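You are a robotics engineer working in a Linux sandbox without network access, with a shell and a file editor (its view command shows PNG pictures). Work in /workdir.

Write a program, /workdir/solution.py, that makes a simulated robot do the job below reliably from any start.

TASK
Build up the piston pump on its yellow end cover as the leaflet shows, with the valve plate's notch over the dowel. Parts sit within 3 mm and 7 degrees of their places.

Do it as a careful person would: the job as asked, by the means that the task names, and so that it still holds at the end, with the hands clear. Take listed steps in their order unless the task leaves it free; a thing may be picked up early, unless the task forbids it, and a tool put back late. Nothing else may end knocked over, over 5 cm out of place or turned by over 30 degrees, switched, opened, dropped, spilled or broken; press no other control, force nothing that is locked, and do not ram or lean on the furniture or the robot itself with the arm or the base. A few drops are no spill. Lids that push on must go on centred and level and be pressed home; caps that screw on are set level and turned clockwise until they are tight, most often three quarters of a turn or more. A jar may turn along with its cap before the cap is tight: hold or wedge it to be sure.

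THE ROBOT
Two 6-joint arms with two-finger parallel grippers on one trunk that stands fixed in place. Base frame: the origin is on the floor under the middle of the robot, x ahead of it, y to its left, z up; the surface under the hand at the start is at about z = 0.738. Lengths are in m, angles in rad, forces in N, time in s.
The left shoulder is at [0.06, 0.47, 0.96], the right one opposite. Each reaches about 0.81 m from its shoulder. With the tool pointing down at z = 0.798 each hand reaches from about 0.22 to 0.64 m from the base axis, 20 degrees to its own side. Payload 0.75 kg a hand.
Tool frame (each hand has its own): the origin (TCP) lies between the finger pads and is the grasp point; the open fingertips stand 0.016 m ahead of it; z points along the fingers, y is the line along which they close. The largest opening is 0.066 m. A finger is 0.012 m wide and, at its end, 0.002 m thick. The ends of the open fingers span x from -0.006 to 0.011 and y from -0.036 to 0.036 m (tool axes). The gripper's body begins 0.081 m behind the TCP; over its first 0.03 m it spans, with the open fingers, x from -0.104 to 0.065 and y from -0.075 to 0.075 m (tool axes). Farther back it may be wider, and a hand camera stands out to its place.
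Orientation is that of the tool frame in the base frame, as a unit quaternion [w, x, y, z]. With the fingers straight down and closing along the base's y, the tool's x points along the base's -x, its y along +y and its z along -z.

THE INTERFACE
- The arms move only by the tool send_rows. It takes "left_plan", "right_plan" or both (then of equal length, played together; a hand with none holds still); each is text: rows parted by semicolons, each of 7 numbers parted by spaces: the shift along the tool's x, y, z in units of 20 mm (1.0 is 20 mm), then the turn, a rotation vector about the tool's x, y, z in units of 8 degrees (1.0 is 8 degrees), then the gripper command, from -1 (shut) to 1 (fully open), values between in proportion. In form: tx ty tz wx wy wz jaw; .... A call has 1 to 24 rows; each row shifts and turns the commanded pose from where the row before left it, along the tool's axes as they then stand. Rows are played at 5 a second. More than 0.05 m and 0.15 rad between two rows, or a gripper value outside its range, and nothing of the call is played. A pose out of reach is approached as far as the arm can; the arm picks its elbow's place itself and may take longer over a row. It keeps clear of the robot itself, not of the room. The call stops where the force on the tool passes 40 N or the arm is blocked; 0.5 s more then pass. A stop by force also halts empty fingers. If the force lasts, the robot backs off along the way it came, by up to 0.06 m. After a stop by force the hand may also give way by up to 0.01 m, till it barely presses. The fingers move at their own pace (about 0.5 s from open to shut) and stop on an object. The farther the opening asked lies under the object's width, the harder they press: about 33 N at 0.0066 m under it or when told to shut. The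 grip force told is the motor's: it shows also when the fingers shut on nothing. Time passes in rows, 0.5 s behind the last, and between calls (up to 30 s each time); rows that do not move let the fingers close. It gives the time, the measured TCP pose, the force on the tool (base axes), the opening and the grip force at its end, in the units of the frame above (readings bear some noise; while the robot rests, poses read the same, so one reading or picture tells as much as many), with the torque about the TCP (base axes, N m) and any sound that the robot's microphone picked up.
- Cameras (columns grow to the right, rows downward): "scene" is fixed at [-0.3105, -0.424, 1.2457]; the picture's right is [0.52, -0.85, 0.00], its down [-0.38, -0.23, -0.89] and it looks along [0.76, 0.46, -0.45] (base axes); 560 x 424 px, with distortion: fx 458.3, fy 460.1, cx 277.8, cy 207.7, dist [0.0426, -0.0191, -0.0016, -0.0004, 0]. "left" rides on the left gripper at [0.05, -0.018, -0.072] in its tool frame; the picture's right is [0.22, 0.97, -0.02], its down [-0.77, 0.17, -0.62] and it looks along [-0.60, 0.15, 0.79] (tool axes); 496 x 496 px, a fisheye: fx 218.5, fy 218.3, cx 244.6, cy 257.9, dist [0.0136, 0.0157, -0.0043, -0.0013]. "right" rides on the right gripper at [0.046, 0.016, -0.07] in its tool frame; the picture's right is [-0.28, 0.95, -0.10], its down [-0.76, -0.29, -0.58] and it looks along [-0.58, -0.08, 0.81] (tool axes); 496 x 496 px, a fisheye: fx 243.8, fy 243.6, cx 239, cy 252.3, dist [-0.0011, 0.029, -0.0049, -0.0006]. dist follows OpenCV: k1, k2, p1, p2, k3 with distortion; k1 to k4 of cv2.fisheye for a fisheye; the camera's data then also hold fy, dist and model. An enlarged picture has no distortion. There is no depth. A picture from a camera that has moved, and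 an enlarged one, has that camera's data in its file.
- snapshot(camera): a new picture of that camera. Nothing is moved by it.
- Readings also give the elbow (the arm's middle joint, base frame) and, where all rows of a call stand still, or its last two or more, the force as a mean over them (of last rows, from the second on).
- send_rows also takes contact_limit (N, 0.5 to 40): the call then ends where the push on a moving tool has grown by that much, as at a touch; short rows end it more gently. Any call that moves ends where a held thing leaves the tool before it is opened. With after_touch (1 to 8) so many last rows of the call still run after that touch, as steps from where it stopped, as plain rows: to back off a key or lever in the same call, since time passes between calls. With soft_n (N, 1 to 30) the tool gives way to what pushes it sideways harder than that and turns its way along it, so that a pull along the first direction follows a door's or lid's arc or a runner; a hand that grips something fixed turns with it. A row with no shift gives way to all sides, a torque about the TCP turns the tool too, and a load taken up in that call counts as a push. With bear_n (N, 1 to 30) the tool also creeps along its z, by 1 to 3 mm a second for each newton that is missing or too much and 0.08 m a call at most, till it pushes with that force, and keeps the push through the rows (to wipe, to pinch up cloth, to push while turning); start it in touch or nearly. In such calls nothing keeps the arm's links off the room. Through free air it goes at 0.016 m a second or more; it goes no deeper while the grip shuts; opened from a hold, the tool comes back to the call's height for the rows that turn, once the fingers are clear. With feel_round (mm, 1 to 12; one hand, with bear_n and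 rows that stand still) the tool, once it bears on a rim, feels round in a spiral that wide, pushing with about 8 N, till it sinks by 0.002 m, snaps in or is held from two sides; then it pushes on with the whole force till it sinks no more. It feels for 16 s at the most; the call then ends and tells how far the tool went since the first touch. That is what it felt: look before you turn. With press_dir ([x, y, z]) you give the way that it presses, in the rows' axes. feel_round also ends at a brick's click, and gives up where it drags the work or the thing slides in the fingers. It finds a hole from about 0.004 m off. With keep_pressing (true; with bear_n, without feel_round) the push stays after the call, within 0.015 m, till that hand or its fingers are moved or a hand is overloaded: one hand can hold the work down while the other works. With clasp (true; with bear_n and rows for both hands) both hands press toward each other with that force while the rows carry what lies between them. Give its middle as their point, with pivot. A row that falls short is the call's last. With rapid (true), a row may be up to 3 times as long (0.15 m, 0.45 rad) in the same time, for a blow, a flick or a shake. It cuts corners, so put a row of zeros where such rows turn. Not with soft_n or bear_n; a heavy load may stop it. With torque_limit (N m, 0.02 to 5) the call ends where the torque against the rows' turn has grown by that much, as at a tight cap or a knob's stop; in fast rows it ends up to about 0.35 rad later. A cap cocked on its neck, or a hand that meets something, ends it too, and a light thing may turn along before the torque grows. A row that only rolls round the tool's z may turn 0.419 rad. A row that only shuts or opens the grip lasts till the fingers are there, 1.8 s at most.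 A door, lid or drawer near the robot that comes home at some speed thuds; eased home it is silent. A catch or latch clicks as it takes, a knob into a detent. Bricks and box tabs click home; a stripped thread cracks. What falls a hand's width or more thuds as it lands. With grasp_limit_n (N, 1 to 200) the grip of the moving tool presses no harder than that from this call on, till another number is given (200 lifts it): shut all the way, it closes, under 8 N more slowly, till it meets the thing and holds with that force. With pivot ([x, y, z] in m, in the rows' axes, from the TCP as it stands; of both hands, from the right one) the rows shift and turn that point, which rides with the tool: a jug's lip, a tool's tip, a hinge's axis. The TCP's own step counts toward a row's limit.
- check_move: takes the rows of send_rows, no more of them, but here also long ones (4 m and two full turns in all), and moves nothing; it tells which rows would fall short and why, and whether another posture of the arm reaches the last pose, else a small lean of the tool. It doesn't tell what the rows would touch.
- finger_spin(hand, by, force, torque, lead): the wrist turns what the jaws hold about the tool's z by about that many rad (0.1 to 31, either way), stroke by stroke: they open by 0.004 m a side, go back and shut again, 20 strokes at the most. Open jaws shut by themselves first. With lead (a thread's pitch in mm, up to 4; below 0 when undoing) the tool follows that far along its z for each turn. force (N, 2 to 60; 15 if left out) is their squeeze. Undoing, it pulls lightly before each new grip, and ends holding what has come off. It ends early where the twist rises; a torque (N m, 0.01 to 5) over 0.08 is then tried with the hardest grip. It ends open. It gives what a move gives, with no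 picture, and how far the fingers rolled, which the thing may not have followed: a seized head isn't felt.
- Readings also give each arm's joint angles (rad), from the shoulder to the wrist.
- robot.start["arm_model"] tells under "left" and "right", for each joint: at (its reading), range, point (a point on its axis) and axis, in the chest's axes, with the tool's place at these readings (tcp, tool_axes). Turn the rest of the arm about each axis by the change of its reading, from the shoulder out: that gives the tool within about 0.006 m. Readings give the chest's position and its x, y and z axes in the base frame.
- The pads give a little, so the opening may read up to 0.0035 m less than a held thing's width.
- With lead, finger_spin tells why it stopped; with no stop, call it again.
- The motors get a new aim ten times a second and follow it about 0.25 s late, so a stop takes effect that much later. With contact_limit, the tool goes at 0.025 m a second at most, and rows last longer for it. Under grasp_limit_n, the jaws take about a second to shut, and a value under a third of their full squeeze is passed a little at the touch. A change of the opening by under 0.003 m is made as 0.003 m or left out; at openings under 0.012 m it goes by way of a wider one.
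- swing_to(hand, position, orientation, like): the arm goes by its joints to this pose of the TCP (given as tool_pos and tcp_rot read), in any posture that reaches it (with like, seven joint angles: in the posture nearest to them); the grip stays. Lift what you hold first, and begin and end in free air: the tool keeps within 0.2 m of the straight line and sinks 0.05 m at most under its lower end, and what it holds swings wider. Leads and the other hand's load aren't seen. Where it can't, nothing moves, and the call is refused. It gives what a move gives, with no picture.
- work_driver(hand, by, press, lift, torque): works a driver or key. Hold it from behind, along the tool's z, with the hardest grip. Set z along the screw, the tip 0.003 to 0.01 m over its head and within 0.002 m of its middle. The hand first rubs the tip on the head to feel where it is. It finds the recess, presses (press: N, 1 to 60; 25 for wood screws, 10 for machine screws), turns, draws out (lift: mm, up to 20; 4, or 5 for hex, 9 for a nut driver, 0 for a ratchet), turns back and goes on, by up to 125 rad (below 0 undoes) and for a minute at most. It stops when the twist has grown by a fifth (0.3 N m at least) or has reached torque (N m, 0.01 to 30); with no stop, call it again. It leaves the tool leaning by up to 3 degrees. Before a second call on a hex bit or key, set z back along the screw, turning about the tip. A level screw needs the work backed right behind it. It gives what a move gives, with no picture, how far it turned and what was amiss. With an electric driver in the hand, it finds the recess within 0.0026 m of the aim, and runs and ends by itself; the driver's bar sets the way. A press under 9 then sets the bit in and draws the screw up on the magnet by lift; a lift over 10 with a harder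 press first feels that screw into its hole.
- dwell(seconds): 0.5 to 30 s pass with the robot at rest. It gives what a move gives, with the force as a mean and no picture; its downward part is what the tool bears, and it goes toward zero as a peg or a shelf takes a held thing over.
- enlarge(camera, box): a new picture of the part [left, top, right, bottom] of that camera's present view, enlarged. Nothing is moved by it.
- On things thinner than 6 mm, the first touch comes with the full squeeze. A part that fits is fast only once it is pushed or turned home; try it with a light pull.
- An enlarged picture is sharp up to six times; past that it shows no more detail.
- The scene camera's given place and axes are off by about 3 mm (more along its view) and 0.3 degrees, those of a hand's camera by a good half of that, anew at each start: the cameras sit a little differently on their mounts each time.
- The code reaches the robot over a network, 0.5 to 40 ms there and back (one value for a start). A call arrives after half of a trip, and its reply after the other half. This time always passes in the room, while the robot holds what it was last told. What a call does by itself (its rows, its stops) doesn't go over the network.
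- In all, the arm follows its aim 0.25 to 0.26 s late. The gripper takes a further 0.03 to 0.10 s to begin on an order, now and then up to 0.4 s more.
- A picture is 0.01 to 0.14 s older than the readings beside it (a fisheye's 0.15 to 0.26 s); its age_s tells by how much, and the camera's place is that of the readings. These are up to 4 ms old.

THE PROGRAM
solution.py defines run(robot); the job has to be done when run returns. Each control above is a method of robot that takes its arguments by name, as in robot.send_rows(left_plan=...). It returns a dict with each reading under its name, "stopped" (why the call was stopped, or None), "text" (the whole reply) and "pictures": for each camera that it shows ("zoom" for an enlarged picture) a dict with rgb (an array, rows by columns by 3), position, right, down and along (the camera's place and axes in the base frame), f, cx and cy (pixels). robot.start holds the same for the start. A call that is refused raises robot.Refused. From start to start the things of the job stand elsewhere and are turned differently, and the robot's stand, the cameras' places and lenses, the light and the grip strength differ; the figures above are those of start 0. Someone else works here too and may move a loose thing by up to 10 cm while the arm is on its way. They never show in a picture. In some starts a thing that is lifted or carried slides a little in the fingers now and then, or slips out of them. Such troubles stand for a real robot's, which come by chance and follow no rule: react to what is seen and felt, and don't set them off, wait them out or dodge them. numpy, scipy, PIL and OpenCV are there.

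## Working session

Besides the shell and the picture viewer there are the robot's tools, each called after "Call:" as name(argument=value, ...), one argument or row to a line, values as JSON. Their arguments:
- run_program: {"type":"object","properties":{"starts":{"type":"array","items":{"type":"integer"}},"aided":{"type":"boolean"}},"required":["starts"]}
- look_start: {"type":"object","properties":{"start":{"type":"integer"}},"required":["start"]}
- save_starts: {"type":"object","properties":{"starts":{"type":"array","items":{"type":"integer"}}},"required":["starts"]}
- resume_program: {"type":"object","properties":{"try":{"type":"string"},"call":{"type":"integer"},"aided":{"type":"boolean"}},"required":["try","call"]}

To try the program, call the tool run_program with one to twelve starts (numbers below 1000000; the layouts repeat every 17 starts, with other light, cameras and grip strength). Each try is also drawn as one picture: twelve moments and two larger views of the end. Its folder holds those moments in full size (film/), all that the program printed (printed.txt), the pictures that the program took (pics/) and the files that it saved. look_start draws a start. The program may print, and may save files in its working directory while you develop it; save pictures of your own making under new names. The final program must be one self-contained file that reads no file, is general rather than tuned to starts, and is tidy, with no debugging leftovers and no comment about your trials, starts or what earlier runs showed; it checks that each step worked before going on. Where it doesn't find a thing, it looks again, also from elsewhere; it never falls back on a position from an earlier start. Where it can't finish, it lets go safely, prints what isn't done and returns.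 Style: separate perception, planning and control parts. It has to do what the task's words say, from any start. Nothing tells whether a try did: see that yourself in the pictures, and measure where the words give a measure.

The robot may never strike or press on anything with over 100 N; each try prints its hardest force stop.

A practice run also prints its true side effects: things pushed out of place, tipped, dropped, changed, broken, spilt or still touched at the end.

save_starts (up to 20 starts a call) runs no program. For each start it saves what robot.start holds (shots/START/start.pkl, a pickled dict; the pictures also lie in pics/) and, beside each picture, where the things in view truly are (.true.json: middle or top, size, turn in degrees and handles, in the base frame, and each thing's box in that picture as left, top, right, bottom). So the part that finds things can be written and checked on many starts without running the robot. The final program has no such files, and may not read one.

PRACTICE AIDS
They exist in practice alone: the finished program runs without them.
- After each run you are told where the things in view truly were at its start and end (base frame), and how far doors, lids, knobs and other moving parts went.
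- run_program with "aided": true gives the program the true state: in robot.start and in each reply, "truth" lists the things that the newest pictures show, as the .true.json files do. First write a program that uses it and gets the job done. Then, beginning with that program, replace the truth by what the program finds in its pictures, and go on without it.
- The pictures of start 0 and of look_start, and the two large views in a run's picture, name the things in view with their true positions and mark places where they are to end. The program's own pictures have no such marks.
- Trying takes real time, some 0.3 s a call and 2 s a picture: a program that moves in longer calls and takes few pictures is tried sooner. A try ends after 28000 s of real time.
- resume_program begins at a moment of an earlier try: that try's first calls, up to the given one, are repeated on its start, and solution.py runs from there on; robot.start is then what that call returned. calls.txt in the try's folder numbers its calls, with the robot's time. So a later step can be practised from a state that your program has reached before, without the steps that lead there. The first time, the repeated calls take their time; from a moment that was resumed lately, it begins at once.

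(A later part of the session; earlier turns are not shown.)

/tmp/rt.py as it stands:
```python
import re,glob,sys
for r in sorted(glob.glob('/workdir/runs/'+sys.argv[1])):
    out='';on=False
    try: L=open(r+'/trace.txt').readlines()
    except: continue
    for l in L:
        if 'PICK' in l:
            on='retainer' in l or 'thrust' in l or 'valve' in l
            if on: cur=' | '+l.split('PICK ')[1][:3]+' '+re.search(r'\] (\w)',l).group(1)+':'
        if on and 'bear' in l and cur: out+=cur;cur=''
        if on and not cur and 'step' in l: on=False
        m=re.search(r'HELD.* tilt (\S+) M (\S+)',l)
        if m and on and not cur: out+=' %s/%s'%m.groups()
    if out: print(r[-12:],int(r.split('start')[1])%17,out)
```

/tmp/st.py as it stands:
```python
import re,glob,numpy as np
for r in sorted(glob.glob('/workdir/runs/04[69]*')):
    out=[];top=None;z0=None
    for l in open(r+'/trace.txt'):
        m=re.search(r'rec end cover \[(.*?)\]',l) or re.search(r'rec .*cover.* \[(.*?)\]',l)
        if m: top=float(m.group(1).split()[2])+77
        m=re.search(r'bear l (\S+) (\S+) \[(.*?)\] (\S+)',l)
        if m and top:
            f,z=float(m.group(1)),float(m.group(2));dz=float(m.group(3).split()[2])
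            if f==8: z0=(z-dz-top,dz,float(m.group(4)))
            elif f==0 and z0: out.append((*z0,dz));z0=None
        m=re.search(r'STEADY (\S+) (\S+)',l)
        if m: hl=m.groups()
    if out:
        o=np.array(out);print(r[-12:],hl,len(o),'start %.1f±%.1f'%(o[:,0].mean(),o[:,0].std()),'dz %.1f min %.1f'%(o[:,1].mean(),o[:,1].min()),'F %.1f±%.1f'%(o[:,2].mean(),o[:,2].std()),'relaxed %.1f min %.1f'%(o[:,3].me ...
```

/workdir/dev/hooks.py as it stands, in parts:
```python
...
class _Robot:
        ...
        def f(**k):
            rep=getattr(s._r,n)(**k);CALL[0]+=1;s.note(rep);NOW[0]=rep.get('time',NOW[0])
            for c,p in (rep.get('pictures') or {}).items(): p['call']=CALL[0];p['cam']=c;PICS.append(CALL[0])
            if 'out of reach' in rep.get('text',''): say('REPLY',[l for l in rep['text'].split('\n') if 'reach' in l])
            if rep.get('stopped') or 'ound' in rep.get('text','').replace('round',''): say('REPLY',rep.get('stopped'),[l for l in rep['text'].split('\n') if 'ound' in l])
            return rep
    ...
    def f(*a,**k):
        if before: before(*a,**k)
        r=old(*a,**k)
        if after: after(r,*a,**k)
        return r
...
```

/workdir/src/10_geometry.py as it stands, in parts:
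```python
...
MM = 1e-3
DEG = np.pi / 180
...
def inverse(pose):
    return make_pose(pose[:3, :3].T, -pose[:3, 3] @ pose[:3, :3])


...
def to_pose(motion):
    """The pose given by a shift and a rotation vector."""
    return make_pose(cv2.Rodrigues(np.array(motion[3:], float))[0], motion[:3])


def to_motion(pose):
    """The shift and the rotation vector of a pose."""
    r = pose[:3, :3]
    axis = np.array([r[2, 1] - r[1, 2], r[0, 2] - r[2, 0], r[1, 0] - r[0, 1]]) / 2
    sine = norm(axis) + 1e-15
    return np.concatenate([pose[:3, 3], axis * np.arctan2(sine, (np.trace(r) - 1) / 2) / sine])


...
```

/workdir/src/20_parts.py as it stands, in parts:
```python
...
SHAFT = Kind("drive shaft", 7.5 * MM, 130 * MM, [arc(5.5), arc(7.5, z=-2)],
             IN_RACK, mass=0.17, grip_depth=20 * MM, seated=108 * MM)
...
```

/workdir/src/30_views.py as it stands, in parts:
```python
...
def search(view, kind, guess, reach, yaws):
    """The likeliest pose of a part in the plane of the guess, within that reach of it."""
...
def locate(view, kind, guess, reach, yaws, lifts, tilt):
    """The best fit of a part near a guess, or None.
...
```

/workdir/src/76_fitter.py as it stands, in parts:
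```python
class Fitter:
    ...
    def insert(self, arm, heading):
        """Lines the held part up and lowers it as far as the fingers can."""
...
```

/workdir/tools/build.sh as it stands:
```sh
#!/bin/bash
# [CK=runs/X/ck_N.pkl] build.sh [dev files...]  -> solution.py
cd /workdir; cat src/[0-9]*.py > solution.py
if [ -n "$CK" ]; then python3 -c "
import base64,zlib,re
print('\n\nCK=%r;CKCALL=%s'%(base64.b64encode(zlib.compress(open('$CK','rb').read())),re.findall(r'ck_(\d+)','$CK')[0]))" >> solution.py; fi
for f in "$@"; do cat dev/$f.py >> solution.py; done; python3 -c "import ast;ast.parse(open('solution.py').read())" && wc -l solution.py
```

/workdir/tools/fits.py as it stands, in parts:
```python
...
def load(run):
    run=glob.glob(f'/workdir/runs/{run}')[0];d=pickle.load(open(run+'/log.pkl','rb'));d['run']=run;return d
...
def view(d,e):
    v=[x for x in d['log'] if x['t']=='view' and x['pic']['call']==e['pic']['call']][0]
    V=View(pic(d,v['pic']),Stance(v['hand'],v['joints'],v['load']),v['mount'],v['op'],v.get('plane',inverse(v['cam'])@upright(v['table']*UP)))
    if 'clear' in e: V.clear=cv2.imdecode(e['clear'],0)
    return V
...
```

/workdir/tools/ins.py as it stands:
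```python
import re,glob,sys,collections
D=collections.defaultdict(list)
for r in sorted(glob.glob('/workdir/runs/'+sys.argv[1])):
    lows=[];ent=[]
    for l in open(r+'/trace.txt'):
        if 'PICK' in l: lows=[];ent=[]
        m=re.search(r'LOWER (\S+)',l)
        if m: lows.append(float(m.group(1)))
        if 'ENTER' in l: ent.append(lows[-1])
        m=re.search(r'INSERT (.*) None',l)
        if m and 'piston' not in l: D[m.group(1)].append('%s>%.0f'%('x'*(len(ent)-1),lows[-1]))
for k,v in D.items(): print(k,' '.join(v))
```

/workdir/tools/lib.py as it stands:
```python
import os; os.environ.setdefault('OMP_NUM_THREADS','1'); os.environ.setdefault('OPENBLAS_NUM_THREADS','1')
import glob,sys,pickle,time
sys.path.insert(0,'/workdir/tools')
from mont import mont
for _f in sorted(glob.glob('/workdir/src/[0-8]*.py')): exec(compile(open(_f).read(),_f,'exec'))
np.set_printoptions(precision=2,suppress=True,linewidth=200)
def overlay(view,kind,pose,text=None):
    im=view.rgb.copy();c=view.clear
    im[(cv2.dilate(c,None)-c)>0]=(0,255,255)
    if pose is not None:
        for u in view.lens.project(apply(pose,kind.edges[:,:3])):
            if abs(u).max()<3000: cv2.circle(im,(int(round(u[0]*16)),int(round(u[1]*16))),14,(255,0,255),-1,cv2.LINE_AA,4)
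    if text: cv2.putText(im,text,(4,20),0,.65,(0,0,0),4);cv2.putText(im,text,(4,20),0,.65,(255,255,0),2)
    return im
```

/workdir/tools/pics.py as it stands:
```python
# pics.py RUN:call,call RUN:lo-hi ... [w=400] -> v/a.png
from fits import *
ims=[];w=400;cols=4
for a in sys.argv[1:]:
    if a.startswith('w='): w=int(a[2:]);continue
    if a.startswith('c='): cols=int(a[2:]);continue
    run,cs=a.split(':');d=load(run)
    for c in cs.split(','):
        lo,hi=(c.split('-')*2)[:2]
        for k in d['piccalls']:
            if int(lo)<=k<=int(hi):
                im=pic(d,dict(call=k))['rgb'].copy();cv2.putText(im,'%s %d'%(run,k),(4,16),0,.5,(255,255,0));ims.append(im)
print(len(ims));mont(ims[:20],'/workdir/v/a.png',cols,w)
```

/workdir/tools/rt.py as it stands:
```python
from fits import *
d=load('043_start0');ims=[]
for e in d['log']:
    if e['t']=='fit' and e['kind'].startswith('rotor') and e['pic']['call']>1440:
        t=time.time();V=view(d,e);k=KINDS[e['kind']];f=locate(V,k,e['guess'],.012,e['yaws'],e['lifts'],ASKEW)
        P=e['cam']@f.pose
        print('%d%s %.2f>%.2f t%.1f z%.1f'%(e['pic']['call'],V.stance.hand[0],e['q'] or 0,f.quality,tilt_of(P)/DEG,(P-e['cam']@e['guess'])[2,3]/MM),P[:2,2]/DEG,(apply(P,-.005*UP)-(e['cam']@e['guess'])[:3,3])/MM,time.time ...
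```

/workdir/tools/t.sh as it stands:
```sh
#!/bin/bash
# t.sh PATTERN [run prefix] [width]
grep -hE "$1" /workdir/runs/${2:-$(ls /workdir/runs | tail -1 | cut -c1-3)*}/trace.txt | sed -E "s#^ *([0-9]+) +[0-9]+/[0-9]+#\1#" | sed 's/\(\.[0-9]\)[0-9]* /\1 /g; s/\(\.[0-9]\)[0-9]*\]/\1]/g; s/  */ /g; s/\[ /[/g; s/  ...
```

```bash
cd /workdir; R=$(ls runs | tail -1 | cut -c1-3); grep -h STEADY runs/$R*/trace.txt | awk '{print $6}' | sort | uniq -c; python3 tools/ins.py "$R*"; cp /tmp/rt.py /tmp/st.py tools/; python3 tools/rt.py "$R*"; tools/t.sh "SWING|Error" | head -30
```

```text
    178 F6
valve plate >0 >-1 >0 >1 >1 x>0 >0 >-0 >1 >-0 >-0 >1
drive shaft >1 >1 >0 >0 >-0 >1 >0 >0 >-0 >-0 >-1
cylinder barrel >0 >0 >0 >1 >-1 >1 >0 >0 >1 >-1 >-1 >1
spring >0 >0 >0 >0 >-1 >0 >-1 >-1 >-1 >-1 >1 >1
ball guide >-1 >-0 >-0 >-0 >0 >0 >0 >0 >0 >-0 >-0 >-0
retainer plate >0 >-0 x>-0 >0 >0 >-0 >-0 >1 >0 >-0 >-1 >0
thrust plate >-0 >-1 >0 >0 >1 >-0 >0 >0 >1 >0 >0
054_start170 0  | ret r: 0.9/0.74 1.0/0.62 1.5/0.65 1.9/0.60 | ret r: 2.4/0.66 3.2/0.32 7.2/0.26 | thr l: 5.5/0.34
054_start172 2  | ret r: 0.6/1.12 0.9/1.04 1.7/1.01 2.4/0.91 | ret r: 4.3/0.34 5.8/0.30 | thr l: 6.6/0.23
054_start173 3  | ret l: 6.2/0.48 | thr l: 5.8/0.33
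054_start174 4  | ret l: 6.6/0.25 | thr l: 6.6/0.25
054_start175 5  | ret l: 5.1/0.54 | thr l: 6.7/0.33
054_start176 6  | ret l: 5.4/0.27 | thr l: 5.7/0.24
054_start179 9  | ret l: 6.6/0.35 | thr l: 7.2/0.26
054_start180 10  | ret l: 7.9/0.26 | thr l: 5.5/0.28
054_start181 11  | ret l: 5.8/0.24 | thr l: 5.8/0.26
054_start182 12  | ret l: 0.3/1.00 0.5/0.93 0.7/1.10 1.3/0.88 | ret l: 3.6/0.25 5.8/0.18
054_start183 13  | ret l: 6.0/0.24 | thr l: 3.5/0.43 3.9/0.44 4.7/0.37 5.6/0.43
054_start184 14  | ret l: 6.9/0.29 | thr l: 6.3/0.18
717 SWING None [0.6 -1.7 0.4]
956 SWING None [0.6 -2.1 0.3]
1024 SWING None [0. 0. 0.]
703 SWING None [-0.5 0.0 -0.4]
```

```bash
cd /workdir; for r in 174 175 176 182; do echo == $r; grep -E "PICK|TROUBLE|SETDOWN|HELD|LYING.*True|ODD|CHECKPOINT rk" runs/054_start$r/trace.txt | grep -B2 -A3 -E "TROUBLE (stopped|the drive)" | sed -E 's#^ *([0-9]+) +[0-9]+/[0-9]+#\1#; s/  */ /g' | cut -c1-105; done; sed -n '/^class Station/,/^class Planner/p' src/50_planning.py; sed -n '/^def grip_pose/,/^def heading_of/p' src/*.py | head -14; sed -n '/^class Profile/,/^COVER/p' src/20_parts.py | head -30; grep -A4 "^def lies" src/*.py
```

```text
== 174
176 PICK drive shaft [ 487.29 -329.56 881.26] right lean 33 head -7 -> 32 cost 0.07 real 168 cpu 13
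213 HELD drive shaft False [0. 0. 0.] [0. 0. 0.] tilt 0.3 M 0.11
213 TROUBLE the drive shaft cannot be made out in the fingers
213 CHECKPOINT rk drive shaft
217 SETDOWN right drive shaft [ 330. -140. 877.59]
223 HELD drive shaft False [0. 0. 0.] [0. 0. 0.] tilt 0.2 M 0.11
== 175
200 HELD drive shaft True [0.02 0.03 0.01] [-1.18 0.02 0.22] tilt 0.4 M 0.14
204 HELD drive shaft True [0. 0.02 0. ] [-0.04 -0.04 0. ] tilt 0.2 M 0.04
212 TROUBLE stopped in row 4 (right hand): the held thing left the tool; the commanded pose is now the me
212 CHECKPOINT rk drive shaft
228 PICK cylinder barrel [334.95 -89.01 793.29] right lean 33 head 139 -> 63 cost 0.53 real 229 cpu 14
253 HELD cylinder barrel True [-0.1 0.16 -0.1 ] [ 0.14 -0.23 -0.77] tilt 0.8 M 0.16
== 176
168 PICK valve plate [324.03 150.65 758.26] left lean 33 head -137 -> -74 cost 1.28 real 153 cpu 16
188 TROUBLE stopped in row 11 (left hand): the held thing left the tool; the commanded pose is now the me
188 CHECKPOINT rk valve plate
203 ODD valve plate [394.27 63.45 738.87] tilt 5.5
203 PICK valve plate [394.27 63.45 738.87] left lean 33 head -12 -> -84 cost 3.75 real 197 cpu 22
--
924 HELD piston True [-0. 0.01 -0. ] [ 0.09 -0.09 -0.1 ] tilt 0.2 M 0.11
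971 PICK piston [ 334.51 -124.95 786.34] right lean 33 head 96 -> 93 cost 0.41 real 2030 cpu 46
988 TROUBLE stopped in row 4 (right hand): the held thing left the tool; the commanded pose is now the me
988 CHECKPOINT rk piston
1015 PICK piston [ 343.1 -263.64 786.08] right lean 33 head 81 -> 93 cost 0.45 real 2080 cpu 48
1041 HELD piston True [ 0. -0. 0.] [ 1. -0.03 -0.33] tilt 0.2 M 0.10
--
1171 HELD piston True [-0. 0.02 -0. ] [ 0.24 0.05 -0.5 ] tilt 0.1 M 0.17
1217 PICK piston [606.22 -27.93 786.75] right lean 44 head 64 -> 73 cost 1.23 real 2804 cpu 51
1243 TROUBLE stopped in row 1 (right hand): the held thing left the tool; the commanded pose is now the m
1243 CHECKPOINT rk piston
1270 PICK piston [605.88 -24.93 785.88] right lean 44 head 64 -> 73 cost 1.35 real 2859 cpu 53
1296 HELD piston True [-0. -0.01 -0. ] [-2.8 -0.1 0.18] tilt 0.3 M 0.04
== 182
529 HELD piston True [0. 0.01 0. ] [ 0.19 0.08 -0.24] tilt 0.2 M 0.05
573 PICK piston [ 397.85 -107.85 802.41] right lean 33 head 82 -> 80 cost 0.38 real 909 cpu 26
589 TROUBLE stopped in row 7 (right hand): the held thing left the tool; the commanded pose is now the me
589 CHECKPOINT rk piston
639 LYING piston True [413.29 -43.06 754.29] [0.17 0.98 0.04]
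646 PICK piston [ 338.38 -108.36 802.4 ] right lean 39 head 97 -> 90 cost 0.38 real 981 cpu 35
class Station:
    """A place where the fingers close or open on a part, and what they need there."""

    pose: np.ndarray      # the part's
    depth: float
    opening: float
    rise: float           # the hand comes and goes straight over this height
    solids: list
    load: float = 0.0

    def __post_init__(self):
        self.top = self.pose[:3, 3]
        self.solids = [solid for solid in self.solids if solid.distances(self.top[None])[0] < 0.2]
        self.points = hand_points(self.opening)

    def grip(self, heading, lean, height=0.0):
        """The tool pose that far over the grip. A part that lies is taken from above, whatever the heading."""
        if lies(self.pose):
            heading = np.arctan2(-self.pose[1, 2], -self.pose[0, 2])
        return shifted(with_yaw(self.pose, 0) @ grip_pose(self.depth, heading, lean), height * UP)


@dataclass
class Plan:
    hand: str
    lean: float
    pick_heading: float
    place_heading: float
    cost: float


class Planner:
def grip_pose(depth, heading, lean):
    """The tool pose, in a part's frame, whose fingers end at its axis and that deep under its top."""
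    rotation = tool_rotation(heading, lean)
    corners = finger_section(0.0, 0.0, 1)[:2] @ rotation.T
    share = np.clip(0.5 - 0.7 * lean, 0.1, 0.9)
    beyond = np.interp(lean / DEG, [-45, 0, 48, 60], [-1.5 * MM, 0, 0, 4 * MM])
    pad = (1 - share) * corners[0] + share * corners[1] - beyond * direction(heading)
    return make_pose(rotation, -np.array([pad[0], pad[1], corners[:, 2].min() + depth]))


@dataclass
class Station:
    """A place where the fingers close or open on a part, and what they need there."""

class Profile(Kind):
    """A slender part seen from the side. Its frame lies in its middle, with x toward the part's top."""

    bands: tuple = ()         # where, along x and in mm, brass or splines begin and end
    splined: bool = False
    slope: float = 0.0        # of its axis, when it lies on something level

    def edges_from(self, eye):
        roll = rot_x(np.arctan2(eye[1], eye[2]))
        return np.hstack([self.edges[:, :3] @ roll, self.edges[:, 3:6] @ roll, self.edges[:, 6:]])

    @property
    def to_part(self):
        """The part's own frame."""
        return make_pose(rot_y(TURN / 4), (self.radius, 0, 0))


def flanks(radius, start, end):
    """Edge samples on the outline of a cylinder along x, given in mm."""
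    return np.vstack([line((start, y, 0), (end, y, 0), 4 + int(end - start) // 3) for y in (-radius, radius)])


def girdle(radius, x, span=TURN / 3, polarity=0):
    """Edge samples on the upper part of a circle round x, given in mm."""
    edges = arc(radius, x, start=np.pi - span / 2, end=np.pi + span / 2, polarity=polarity)
    return np.hstack([edges[:, :3] @ rot_y(-TURN / 4), edges[:, 3:6] @ rot_y(-TURN / 4), edges[:, 6:]])


ON_PEDESTAL, IN_RACK = 9 * MM, -26 * MM
WIDEST_SPIGOT = 10 * MM
src/10_geometry.py:def lies(pose):
src/10_geometry.py-    return tilt_of(pose) > 65 * DEG
src/10_geometry.py-
src/10_geometry.py-
src/10_geometry.py-def level_distance(a, b):
```

View /workdir/runs/054_start182/film.png

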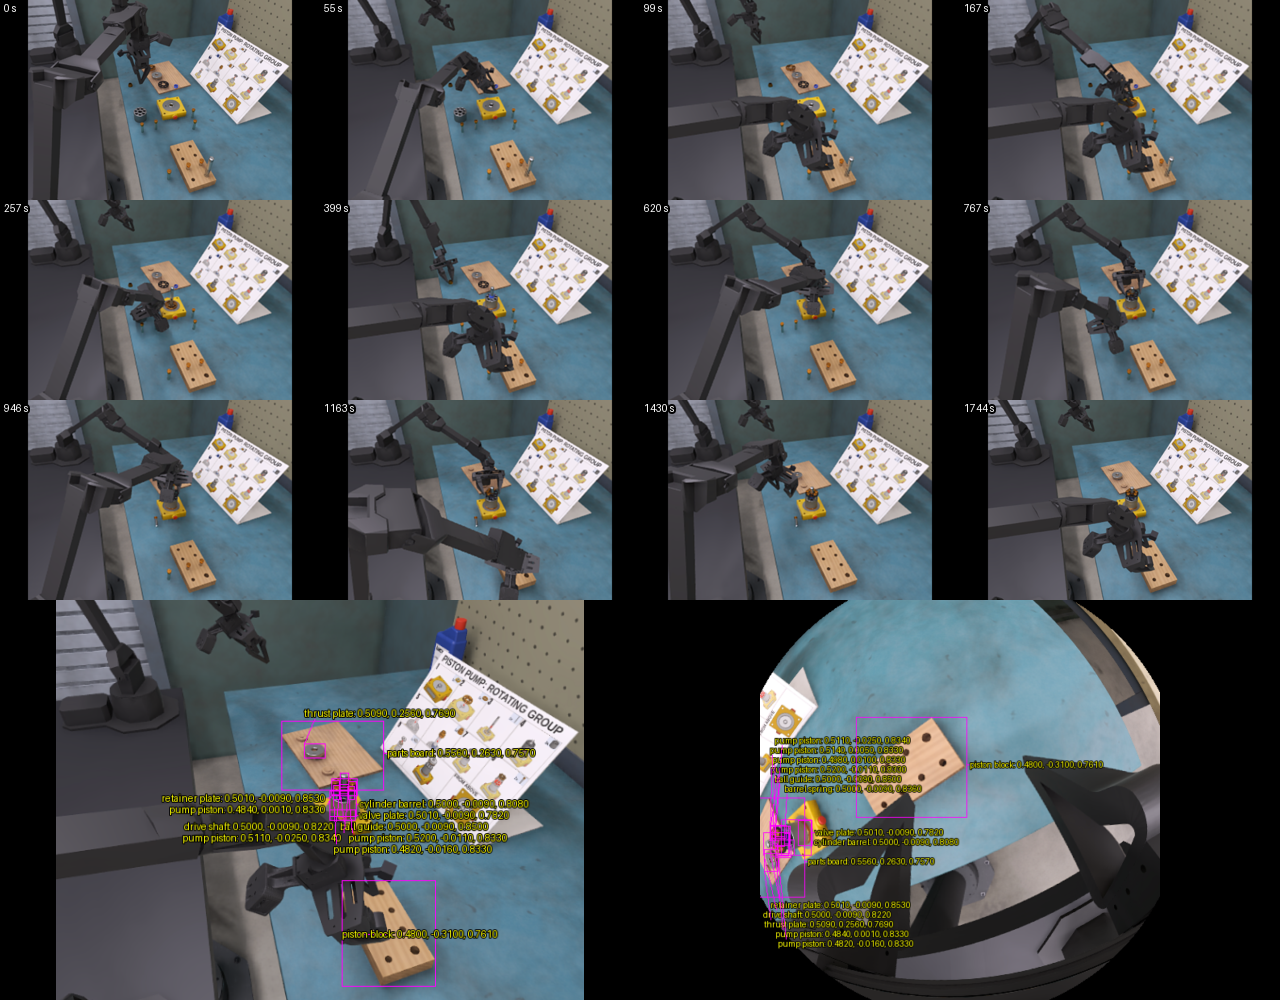

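```bash
cd /workdir; awk '$1>=194 && $1<=226' runs/054_start174/trace.txt | sed -E 's#^ *([0-9]+) +[0-9]+/[0-9]+#\1#; s/  */ /g' | cut -c1-100 | head -36; cd tools; python3 pics.py 054_start174:213-224 w=330 c=4
```

```text
194 step [ 0.18 -0.5 -1.11] [0.6 0.82 0.13] f 3.5
195 step [-0.05 -0.82 -0.63] [0.41 0.61 0.15] f 2.1
196 step [-0.09 -0.07 0.25] [0.3 0.72 0.73] f 2.0
196 APPROACH [-0.09 -0.07 1.25]
197 step [-0.14 -0.1 -0.35] [0.01 0.17 0.43] f 0.6
198 step [2.9 1.44 2.12] [-0.07 -0. 0.3 ] f 1.3
199 step [1.45 1.52 1.5 ] [0.58 0.7 0.7 ] f 2.3
200 step [1.11 2.12 1.33] [0.82 0.56 0.37] f 2.1
201 step [1.15 1.86 0.07] [0.77 0.4 0.12] f 2.0
201 LOWER -0.2 f 2.0 -> 2.0
202 open 12.0 -> 14.4
203 open 0.0 -> 14.1
204 step [ 0.98 -0.2 -1.62] [-0.21 0.05 0.27] f -6.5
205 step [ 1.2 0.12 -0.25] [-0.18 0.06 0.41] f -5.8
206 step [-0.29 -0.1 -1.88] [-0.15 0.11 0.42] f -5.1
207 step [ 2.95 -0.51 0.38] [-0.43 0.21 0.32] f -6.4
208 follow [ 482.71 -329.41 954.57] [ 0.84 -0.52 -1.41]
209 follow [429.31 -52.2 954.57] [ 0.47 -0.63 3.02]
210 follow [429.31 -52.2 929.05] [ 0.96 -1.66 0.49]
213 fit r drive shaft q0.35 [-0.81 -1.91 -3.25] [-0. -0.01 0. ]
213 HELD drive shaft False [0. 0. 0.] [0. 0. 0.] tilt 0.3 M 0.11
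213 TROUBLE the drive shaft cannot be made out in the fingers
213 RECOVER
213 CHECKPOINT rk drive shaft
215 step [2.53 1.77 1.09] [-0.54 -0.7 0.56] f -3.0
216 step [-1.14 -0.37 -5.33] [-0.17 -0.33 0.12] f -1.9
217 step [-0.68 1.65 -0.4 ] [-0.37 -0.89 0.02] f -4.9
217 SETDOWN right drive shaft [ 330. -140. 877.59]
220 follow [ 329.33 -147.88 951.17] [-0.53 -0.22 -2.42]
221 follow [ 329.33 -147.88 906.17] [-1.14 1.24 -0.35]
223 fit r drive shaft q0.42 [-0.95 -2.01 -2.86] [-0.01 -0.02 0. ]
223 HELD drive shaft False [0. 0. 0.] [0. 0. 0.] tilt 0.2 M 0.11
224 follow [ 329.33 -147.88 896.17] [ 0.08 -0.57 -0.48]
225 step [ 0.35 0.22 -0.02] [-0.45 -0.18 0.6 ] f 1.3
226 step [1.37 4.86 4.65] [-0.46 0.65 0.2 ] f 6.1
2
```

View /workdir/v/a.png

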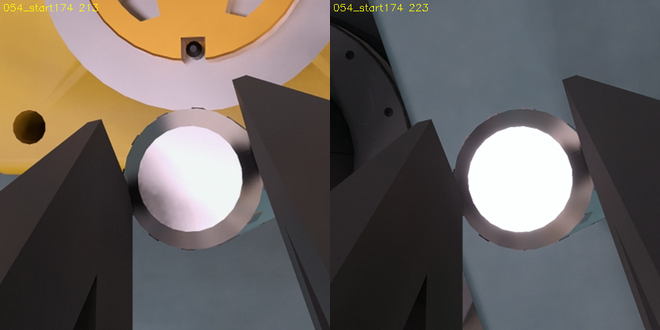

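```bash
cd /workdir; cat tools/fits.py; sed -n '/^def locate(/,/^def locate_swung/p' src/30_views.py; grep -A3 "^SHAFT" src/20_parts.py; grep -h -B1 "HELD drive" runs/05[34]*/trace.txt runs/049*/trace.txt | grep -o "q[01]\.[0-9]*" | sort | paste -sd' '
```

```text
from lib import *
from PIL import Image
KINDS={k.name:k for k in list(globals().values()) if isinstance(k,Kind)}
KINDS.update({'rotor%d'%i:k for i,k in enumerate(ROTORS)})
def load(run):
    run=glob.glob(f'/workdir/runs/{run}')[0];d=pickle.load(open(run+'/log.pkl','rb'));d['run']=run;return d
def pic(d,p):
    if 'files' not in d:
        F=sorted((f for f in glob.glob(d['run']+'/pics/*.png') if '/000_' not in f),key=lambda f:int(f.split('/')[-1].split('_')[0]))
        C=d.get('piccalls') or [x['pic']['call'] for x in d['log'] if x['t']=='view'];d['files']=dict(zip(C[::-1],F[::-1]))
    return dict(p,rgb=np.array(Image.open(d['files'][p['call']]).convert('RGB')))
def view(d,e):
    v=[x for x in d['log'] if x['t']=='view' and x['pic']['call']==e['pic']['call']][0]
    V=View(pic(d,v['pic']),Stance(v['hand'],v['joints'],v['load']),v['mount'],v['op'],v.get('plane',inverse(v['cam'])@upright(v['table']*UP)))
    if 'clear' in e: V.clear=cv2.imdecode(e['clear'],0)
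    return V
if __name__=='__main__':
    ims=[]
    for run in sys.argv[1].split(','):
        d=load(run);sel=sys.argv[2]
        for e in d['log']:
            if e['t']=='fit' and eval(sel,dict(c=e['pic']['call'],q=e['q'] or 0,k=e['kind'],tilt=e['tilt']/DEG)):
                ims.append(overlay(view(d,e),KINDS[e['kind']],e['pose'],'%s %d %s %.2f'%(run.split('start')[-1],e['pic']['call'],e['kind'],e['q'] or 0)))
    print(len(ims));mont(ims[:20],'/workdir/v/a.png',4 if len(ims)<=12 else 5,400 if len(ims)<=12 else 330)
def locate(view, kind, guess, reach, yaws, lifts, tilt):
    """The best fit of a part near a guess, or None.

    It is tried at each of the lifts along the line of sight and, if it may lie askew, tipped to all sides.
    """
    spread, eye = spread_of(3 * MM, 5 * MM, tilt, 0.1), inverse(guess)[:3, 3]
    view = view.blueness() if kind is SPRING else view
    tips = [np.zeros(3), *(tilt * direction(sixth * TURN / 6) for sixth in range(6) if tilt >= ASKEW)]
    starts = [guess @ to_pose([*(lift * eye / eye[2]), *tip]) for lift in lifts for tip in tips]
    return best_fit(fit_edges(view, kind, search(view, kind, start, reach, yaws), spread) for start in starts)


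def locate_swung(view, hanging):
SHAFT = Kind("drive shaft", 7.5 * MM, 130 * MM, [arc(5.5), arc(7.5, z=-2)],
             IN_RACK, mass=0.17, grip_depth=20 * MM, seated=108 * MM)
BARREL = Kind("cylinder barrel", 29 * MM, 44 * MM,
              [arc(28.45, bevel=0.45), arc(8.9, bevel=-1.05), bore_edges(6.6)],
q0.35 q0.42 q0.86 q0.87 q0.87 q0.88 q0.88 q0.89 q0.89 q0.90 q0.90 q0.90 q0.90 q0.90 q0.90 q0.90 q0.90 q0.91 q0.91 q0.92 q0.92 q0.92 q0.92 q0.92 q0.92 q0.93 q0.93 q0.93 q0.93 q0.93 q0.93 q0.93 q0.94 q0.94 q0.95 q0.95 q0.95 q0.95 q0.95 q0.95 q0.95 q0.95 q0.97 q0.98
```

```bash
cd /workdir; sed -n '/^def search(/,/^def locate(/p' src/30_views.py; sed -n '/^def fit_edges(/,/^def /p' src/30_views.py; tools/build.sh >/dev/null; cd tools; cat > /tmp/f.py <<'E'
import sys;sys.path.insert(0,'/workdir/tools')
from fits import *
d=load('054_start174')
for e in d['log']:
    if e['t']=='fit' and e['pic']['call'] in (213,223):
        V=view(d,e);print(e['guess'][:3,3]/MM)
        for l in (-8,-4,0,4,8):
            g=e['guess'];eye=inverse(g)[:3,3];s=g@to_pose([*(l*MM*eye/eye[2]),0,0,0])
            p=search(V,SHAFT,s,7*MM,[0.]);f=locate(V,SHAFT,e['guess'],7*MM,[0.],(l*MM,),.3*DEG)
            print(l,(to_motion(inverse(g)@p)[:3]/MM).round(1),f and (round(f.quality,2),(to_motion(inverse(g)@f.pose)[:3]/MM).round(1)))
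E
python3 /tmp/f.py
```

```text
def search(view, kind, guess, reach, yaws):
    """The likeliest pose of a part in the plane of the guess, within that reach of it."""
    step = kind.radius / 28
    field = edge_field(*view.flatten(guess, kind.radius + reach, step))
    scores, best_yaw = match_scores(field, kind, yaws, inverse(guess)[:3, 3], step)
    offsets = (np.dstack(np.indices(scores.shape)[::-1]) - len(scores) // 2) * step
    scores[norm(offsets, axis=2) > reach] = -1
    cell = np.unravel_index(scores.argmax(), scores.shape)
    return guess @ upright([*offsets[cell], 0], best_yaw[cell])


def candidates(view, kind, plane, half, count):
    """Scores and poses of the places in a square of a plane that look most like a part's top."""
    step = max(kind.radius / 24, norm(plane[:3, 3]) / 300)
    image, clear = view.flatten(plane, half + kind.radius, step)
    scores, yaws = match_scores(edge_field(image, clear), kind, all_yaws(kind, (20 if kind is VALVE else 7) * DEG),
                                inverse(plane)[:3, 3], step)
    face = cylinder_points((kind.radius + kind.hole) / 2, 0, 1)[:, :2] / step
    for row, column in peaks(scores, count, kind.radius / step):
        own, around = np.median(sample(image, np.array([face, 3 * face]) + [column, row]), axis=1)
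        hollow = not kind.hole and own.sum() < 0.4 * around.sum()
        offset = (np.array([column, row]) - len(scores) // 2) * step
        if kind.tint * (own[0] - own[2]) >= 0 and not hollow and norm(offset) < half:
            yield scores[row, column], plane @ upright([*offset, 0], yaws[row, column])


@dataclass
class Fit:
    """A part's pose in a camera's frame.

    The edges' misfit after a small motion in the part's own axes is weights @ motion + misfit.
    """

    pose: np.ndarray
    weights: np.ndarray
    misfit: np.ndarray
    quality: float
    stance: Stance

    def residual(self, pose):
        return self.weights @ to_motion(inverse(self.pose) @ pose) + self.misfit

    def blend(self, guess, spread):
        """The pose that agrees best with the edges and with a guess of that spread."""
        rows = np.vstack([self.weights, np.diag(1 / np.asarray(spread))])
        wanted = np.concatenate([-self.residual(guess), np.zeros(6)])
        return guess @ to_pose(np.linalg.lstsq(rows, wanted, rcond=None)[0])


def spread_of(level, height, tilt, yaw):
    return np.array([level, level, height, tilt, tilt, yaw])


def project_edges(lens, edges, pose):
    """Pixels and normals of edge samples, and their shift along these per motion of the part."""
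    points, tangents = apply(pose, edges[:, :3]), edges[:, 3:6] @ pose[:3, :3].T
    flat = points[:, :2] / points[:, 2:]
    along = (tangents[:, :2] - flat * tangents[:, 2:]) * lens.focal
    normals = along[:, ::-1] * [1, -1] / norm(along, axis=1, keepdims=True)
    scaled = normals * lens.focal
    slope = (np.column_stack([scaled, -(scaled * flat).sum(1)]) / points[:, 2:]) @ pose[:3, :3]
    return lens.project(points), normals, np.hstack([slope, np.cross(edges[:, :3], slope)])


def find_edges(slopes, pixels, normals, polarity, reach):
    """For each sample, the distance to the best edge along its normal, and whether there is one."""
    steps = np.arange(-np.ceil(reach.max()) - 1, np.ceil(reach.max()) + 1.1, 0.5)
    probes = pixels[:, None] + steps[None, :, None] * normals[:, None]
    gx, gy = (sample(slope, probes) for slope in slopes)
    across = gx * normals[:, None, :1] + gy * normals[:, None, 1:]
    strength = norm(across, axis=2)
    usable = ((strength**2 > 0.8 * (gx**2 + gy**2).sum(2)) & (strength > 1.8)
              & (across.sum(2) * polarity[:, None] >= 0) & (abs(steps) <= reach))
    crest = (strength >= np.roll(strength, 1, 1)) & (strength > np.roll(strength, -1, 1))
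    score = usable * crest * np.sqrt(strength) * np.exp(-0.7 * (steps / reach)**2)
    best, rows = np.clip(score.argmax(1), 2, len(steps) - 3), np.arange(len(pixels))
    before, at, after = (strength[rows, best + i] for i in (-2, 0, 2))
    fine = np.clip(0.5 * (before - after) / np.minimum(before - 2 * at + after, -1e-3), -0.7, 0.7)
    return steps[best] + fine, score.max(1) > 0


def fit_edges(view, kind, guess, spread):
    """Refines a part's pose in an enlarged picture; None if too little of it shows."""
    slopes = gradients(view.rgb, 0.8)
    pixel = norm(guess[:3, 3]) / view.lens.focal[0]
    tolerance = max(1.0, 0.16 * MM / pixel)
    widest = max((0.3 * MM + kind.radius / 18) / pixel, 2 * tolerance)
    pose = guess
    for reach in np.geomspace(widest, 2 * tolerance, 7):
        edges = kind.edges_from(inverse(pose)[:3, 3])
        shown = view.shows(apply(pose, edges[:, :3]))
        if shown.mean() < 0.25:
            return None
        edges = edges[shown]
        pixels, normals, jacobian = project_edges(view.lens, edges, pose)
        bevel = np.cross(edges[:, 3:6], UP) * edges[:, 8:] - abs(edges[:, 8:]) * UP
        half = (jacobian[:, :3] * bevel).sum(1) / 2
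        across, found = find_edges(slopes, pixels + half[:, None] * normals, normals, edges[:, 6],
                                   reach + abs(half[:, None]))
        motion, drift = np.zeros(6), to_motion(inverse(guess) @ pose)
        for _ in range(4):
            offset = across - abs(half) * np.sign(across - jacobian @ motion)
            weight = found / (1 + (4 * (offset - jacobian @ motion) / reach)**2) / tolerance**2
            information = (jacobian.T * weight) @ jacobian
            motion = np.linalg.solve(information + np.diag(spread**-2.0),
                                     jacobian.T @ (weight * offset) - drift / spread**2)
        pose = pose @ to_pose(motion)
    rest = offset - jacobian @ motion
    good = found & (abs(rest) < tolerance + kind.radius / 250 / pixel)
    shares = [good[kind.groups[shown] == group].mean() for group in range(len(kind.curves))
              if (kind.groups[shown] == group).sum() >= 6]
    values, axes = np.linalg.eigh(information + 1e-6 * np.eye(6))
    weights = (axes * np.sqrt(values)).T
    misfit = -np.linalg.solve(weights.T, jacobian.T @ (weight * rest))
    # An edge seen a little too wide or narrow all round reads as a change of distance.
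    blur = weights[:, :3] @ inverse(pose)[:3, 3] * (0.03 * MM + 0.15 * pixel) / kind.radius
    soften = np.linalg.inv(np.linalg.cholesky(np.eye(6) + np.outer(blur, blur)))
    quality = (good.mean() + min(shares, default=0)) / 2 * min(1.0, 0.6 + shown.mean())
    return Fit(pose, soften @ weights, soften @ misfit, quality, view.stance)


def best_fit(fits):
    return max(filter(None, fits), key=lambda fit: fit.quality, default=None)


def locate(view, kind, guess, reach, yaws, lifts, tilt):
def fit_edges(view, kind, guess, spread):
    """Refines a part's pose in an enlarged picture; None if too little of it shows."""
    slopes = gradients(view.rgb, 0.8)
    pixel = norm(guess[:3, 3]) / view.lens.focal[0]
    tolerance = max(1.0, 0.16 * MM / pixel)
    widest = max((0.3 * MM + kind.radius / 18) / pixel, 2 * tolerance)
    pose = guess
    for reach in np.geomspace(widest, 2 * tolerance, 7):
        edges = kind.edges_from(inverse(pose)[:3, 3])
        shown = view.shows(apply(pose, edges[:, :3]))
        if shown.mean() < 0.25:
            return None
        edges = edges[shown]
        pixels, normals, jacobian = project_edges(view.lens, edges, pose)
        bevel = np.cross(edges[:, 3:6], UP) * edges[:, 8:] - abs(edges[:, 8:]) * UP
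        half = (jacobian[:, :3] * bevel).sum(1) / 2
        across, found = find_edges(slopes, pixels + half[:, None] * normals, normals, edges[:, 6],
                                   reach + abs(half[:, None]))
        motion, drift = np.zeros(6), to_motion(inverse(guess) @ pose)
        for _ in range(4):
            offset = across - abs(half) * np.sign(across - jacobian @ motion)
            weight = found / (1 + (4 * (offset - jacobian @ motion) / reach)**2) / tolerance**2
            information = (jacobian.T * weight) @ jacobian
            motion = np.linalg.solve(information + np.diag(spread**-2.0),
                                     jacobian.T @ (weight * offset) - drift / spread**2)
        pose = pose @ to_pose(motion)
    rest = offset - jacobian @ motion
    good = found & (abs(rest) < tolerance + kind.radius / 250 / pixel)
    shares = [good[kind.groups[shown] == group].mean() for group in range(len(kind.curves))
              if (kind.groups[shown] == group).sum() >= 6]
    values, axes = np.linalg.eigh(information + 1e-6 * np.eye(6))
    weights = (axes * np.sqrt(values)).T
    misfit = -np.linalg.solve(weights.T, jacobian.T @ (weight * rest))
    # An edge seen a little too wide or narrow all round reads as a change of distance.
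    blur = weights[:, :3] @ inverse(pose)[:3, 3] * (0.03 * MM + 0.15 * pixel) / kind.radius
    soften = np.linalg.inv(np.linalg.cholesky(np.eye(6) + np.outer(blur, blur)))
    quality = (good.mean() + min(shares, default=0)) / 2 * min(1.0, 0.6 + shown.mean())
    return Fit(pose, soften @ weights, soften @ misfit, quality, view.stance)


def best_fit(fits):
[-0.61 -5.93 83.1 ]
-8 [-1.5 -1.7 -8. ] (np.float64(0.92), array([ -1. ,   0.1, -15.8]))
-4 [-0.8 -1.8 -4. ] (np.float64(0.35), array([-0.8, -1.9, -3.3]))
0 [-2.4 -3.2 -0. ] (np.float64(0.21), array([-2.4, -3.4,  1.2]))
4 [-3.  -3.6  4. ] (np.float64(0.35), array([-2.8, -2.1, -2. ]))
8 [-1.2 -4.5  8. ] (np.float64(0.26), array([-1. , -4.4,  8. ]))
[-0.61 -5.93 83.1 ]
-8 [-1.8 -0.9 -8. ] (np.float64(0.87), array([ -1.1,   0.1, -15.7]))
-4 [-0.8 -1.8 -4. ] (np.float64(0.33), array([-0.9, -1.8, -3.6]))
0 [-1.1 -2.7 -0. ] (np.float64(0.42), array([-1. , -2. , -2.9]))
4 [-3.5 -2.8  4. ] (np.float64(0.34), array([-2.9, -1.9, -2. ]))
8 [-3.6 -4.2  8. ] (np.float64(0.24), array([-2.9, -3.1,  1.2]))
```

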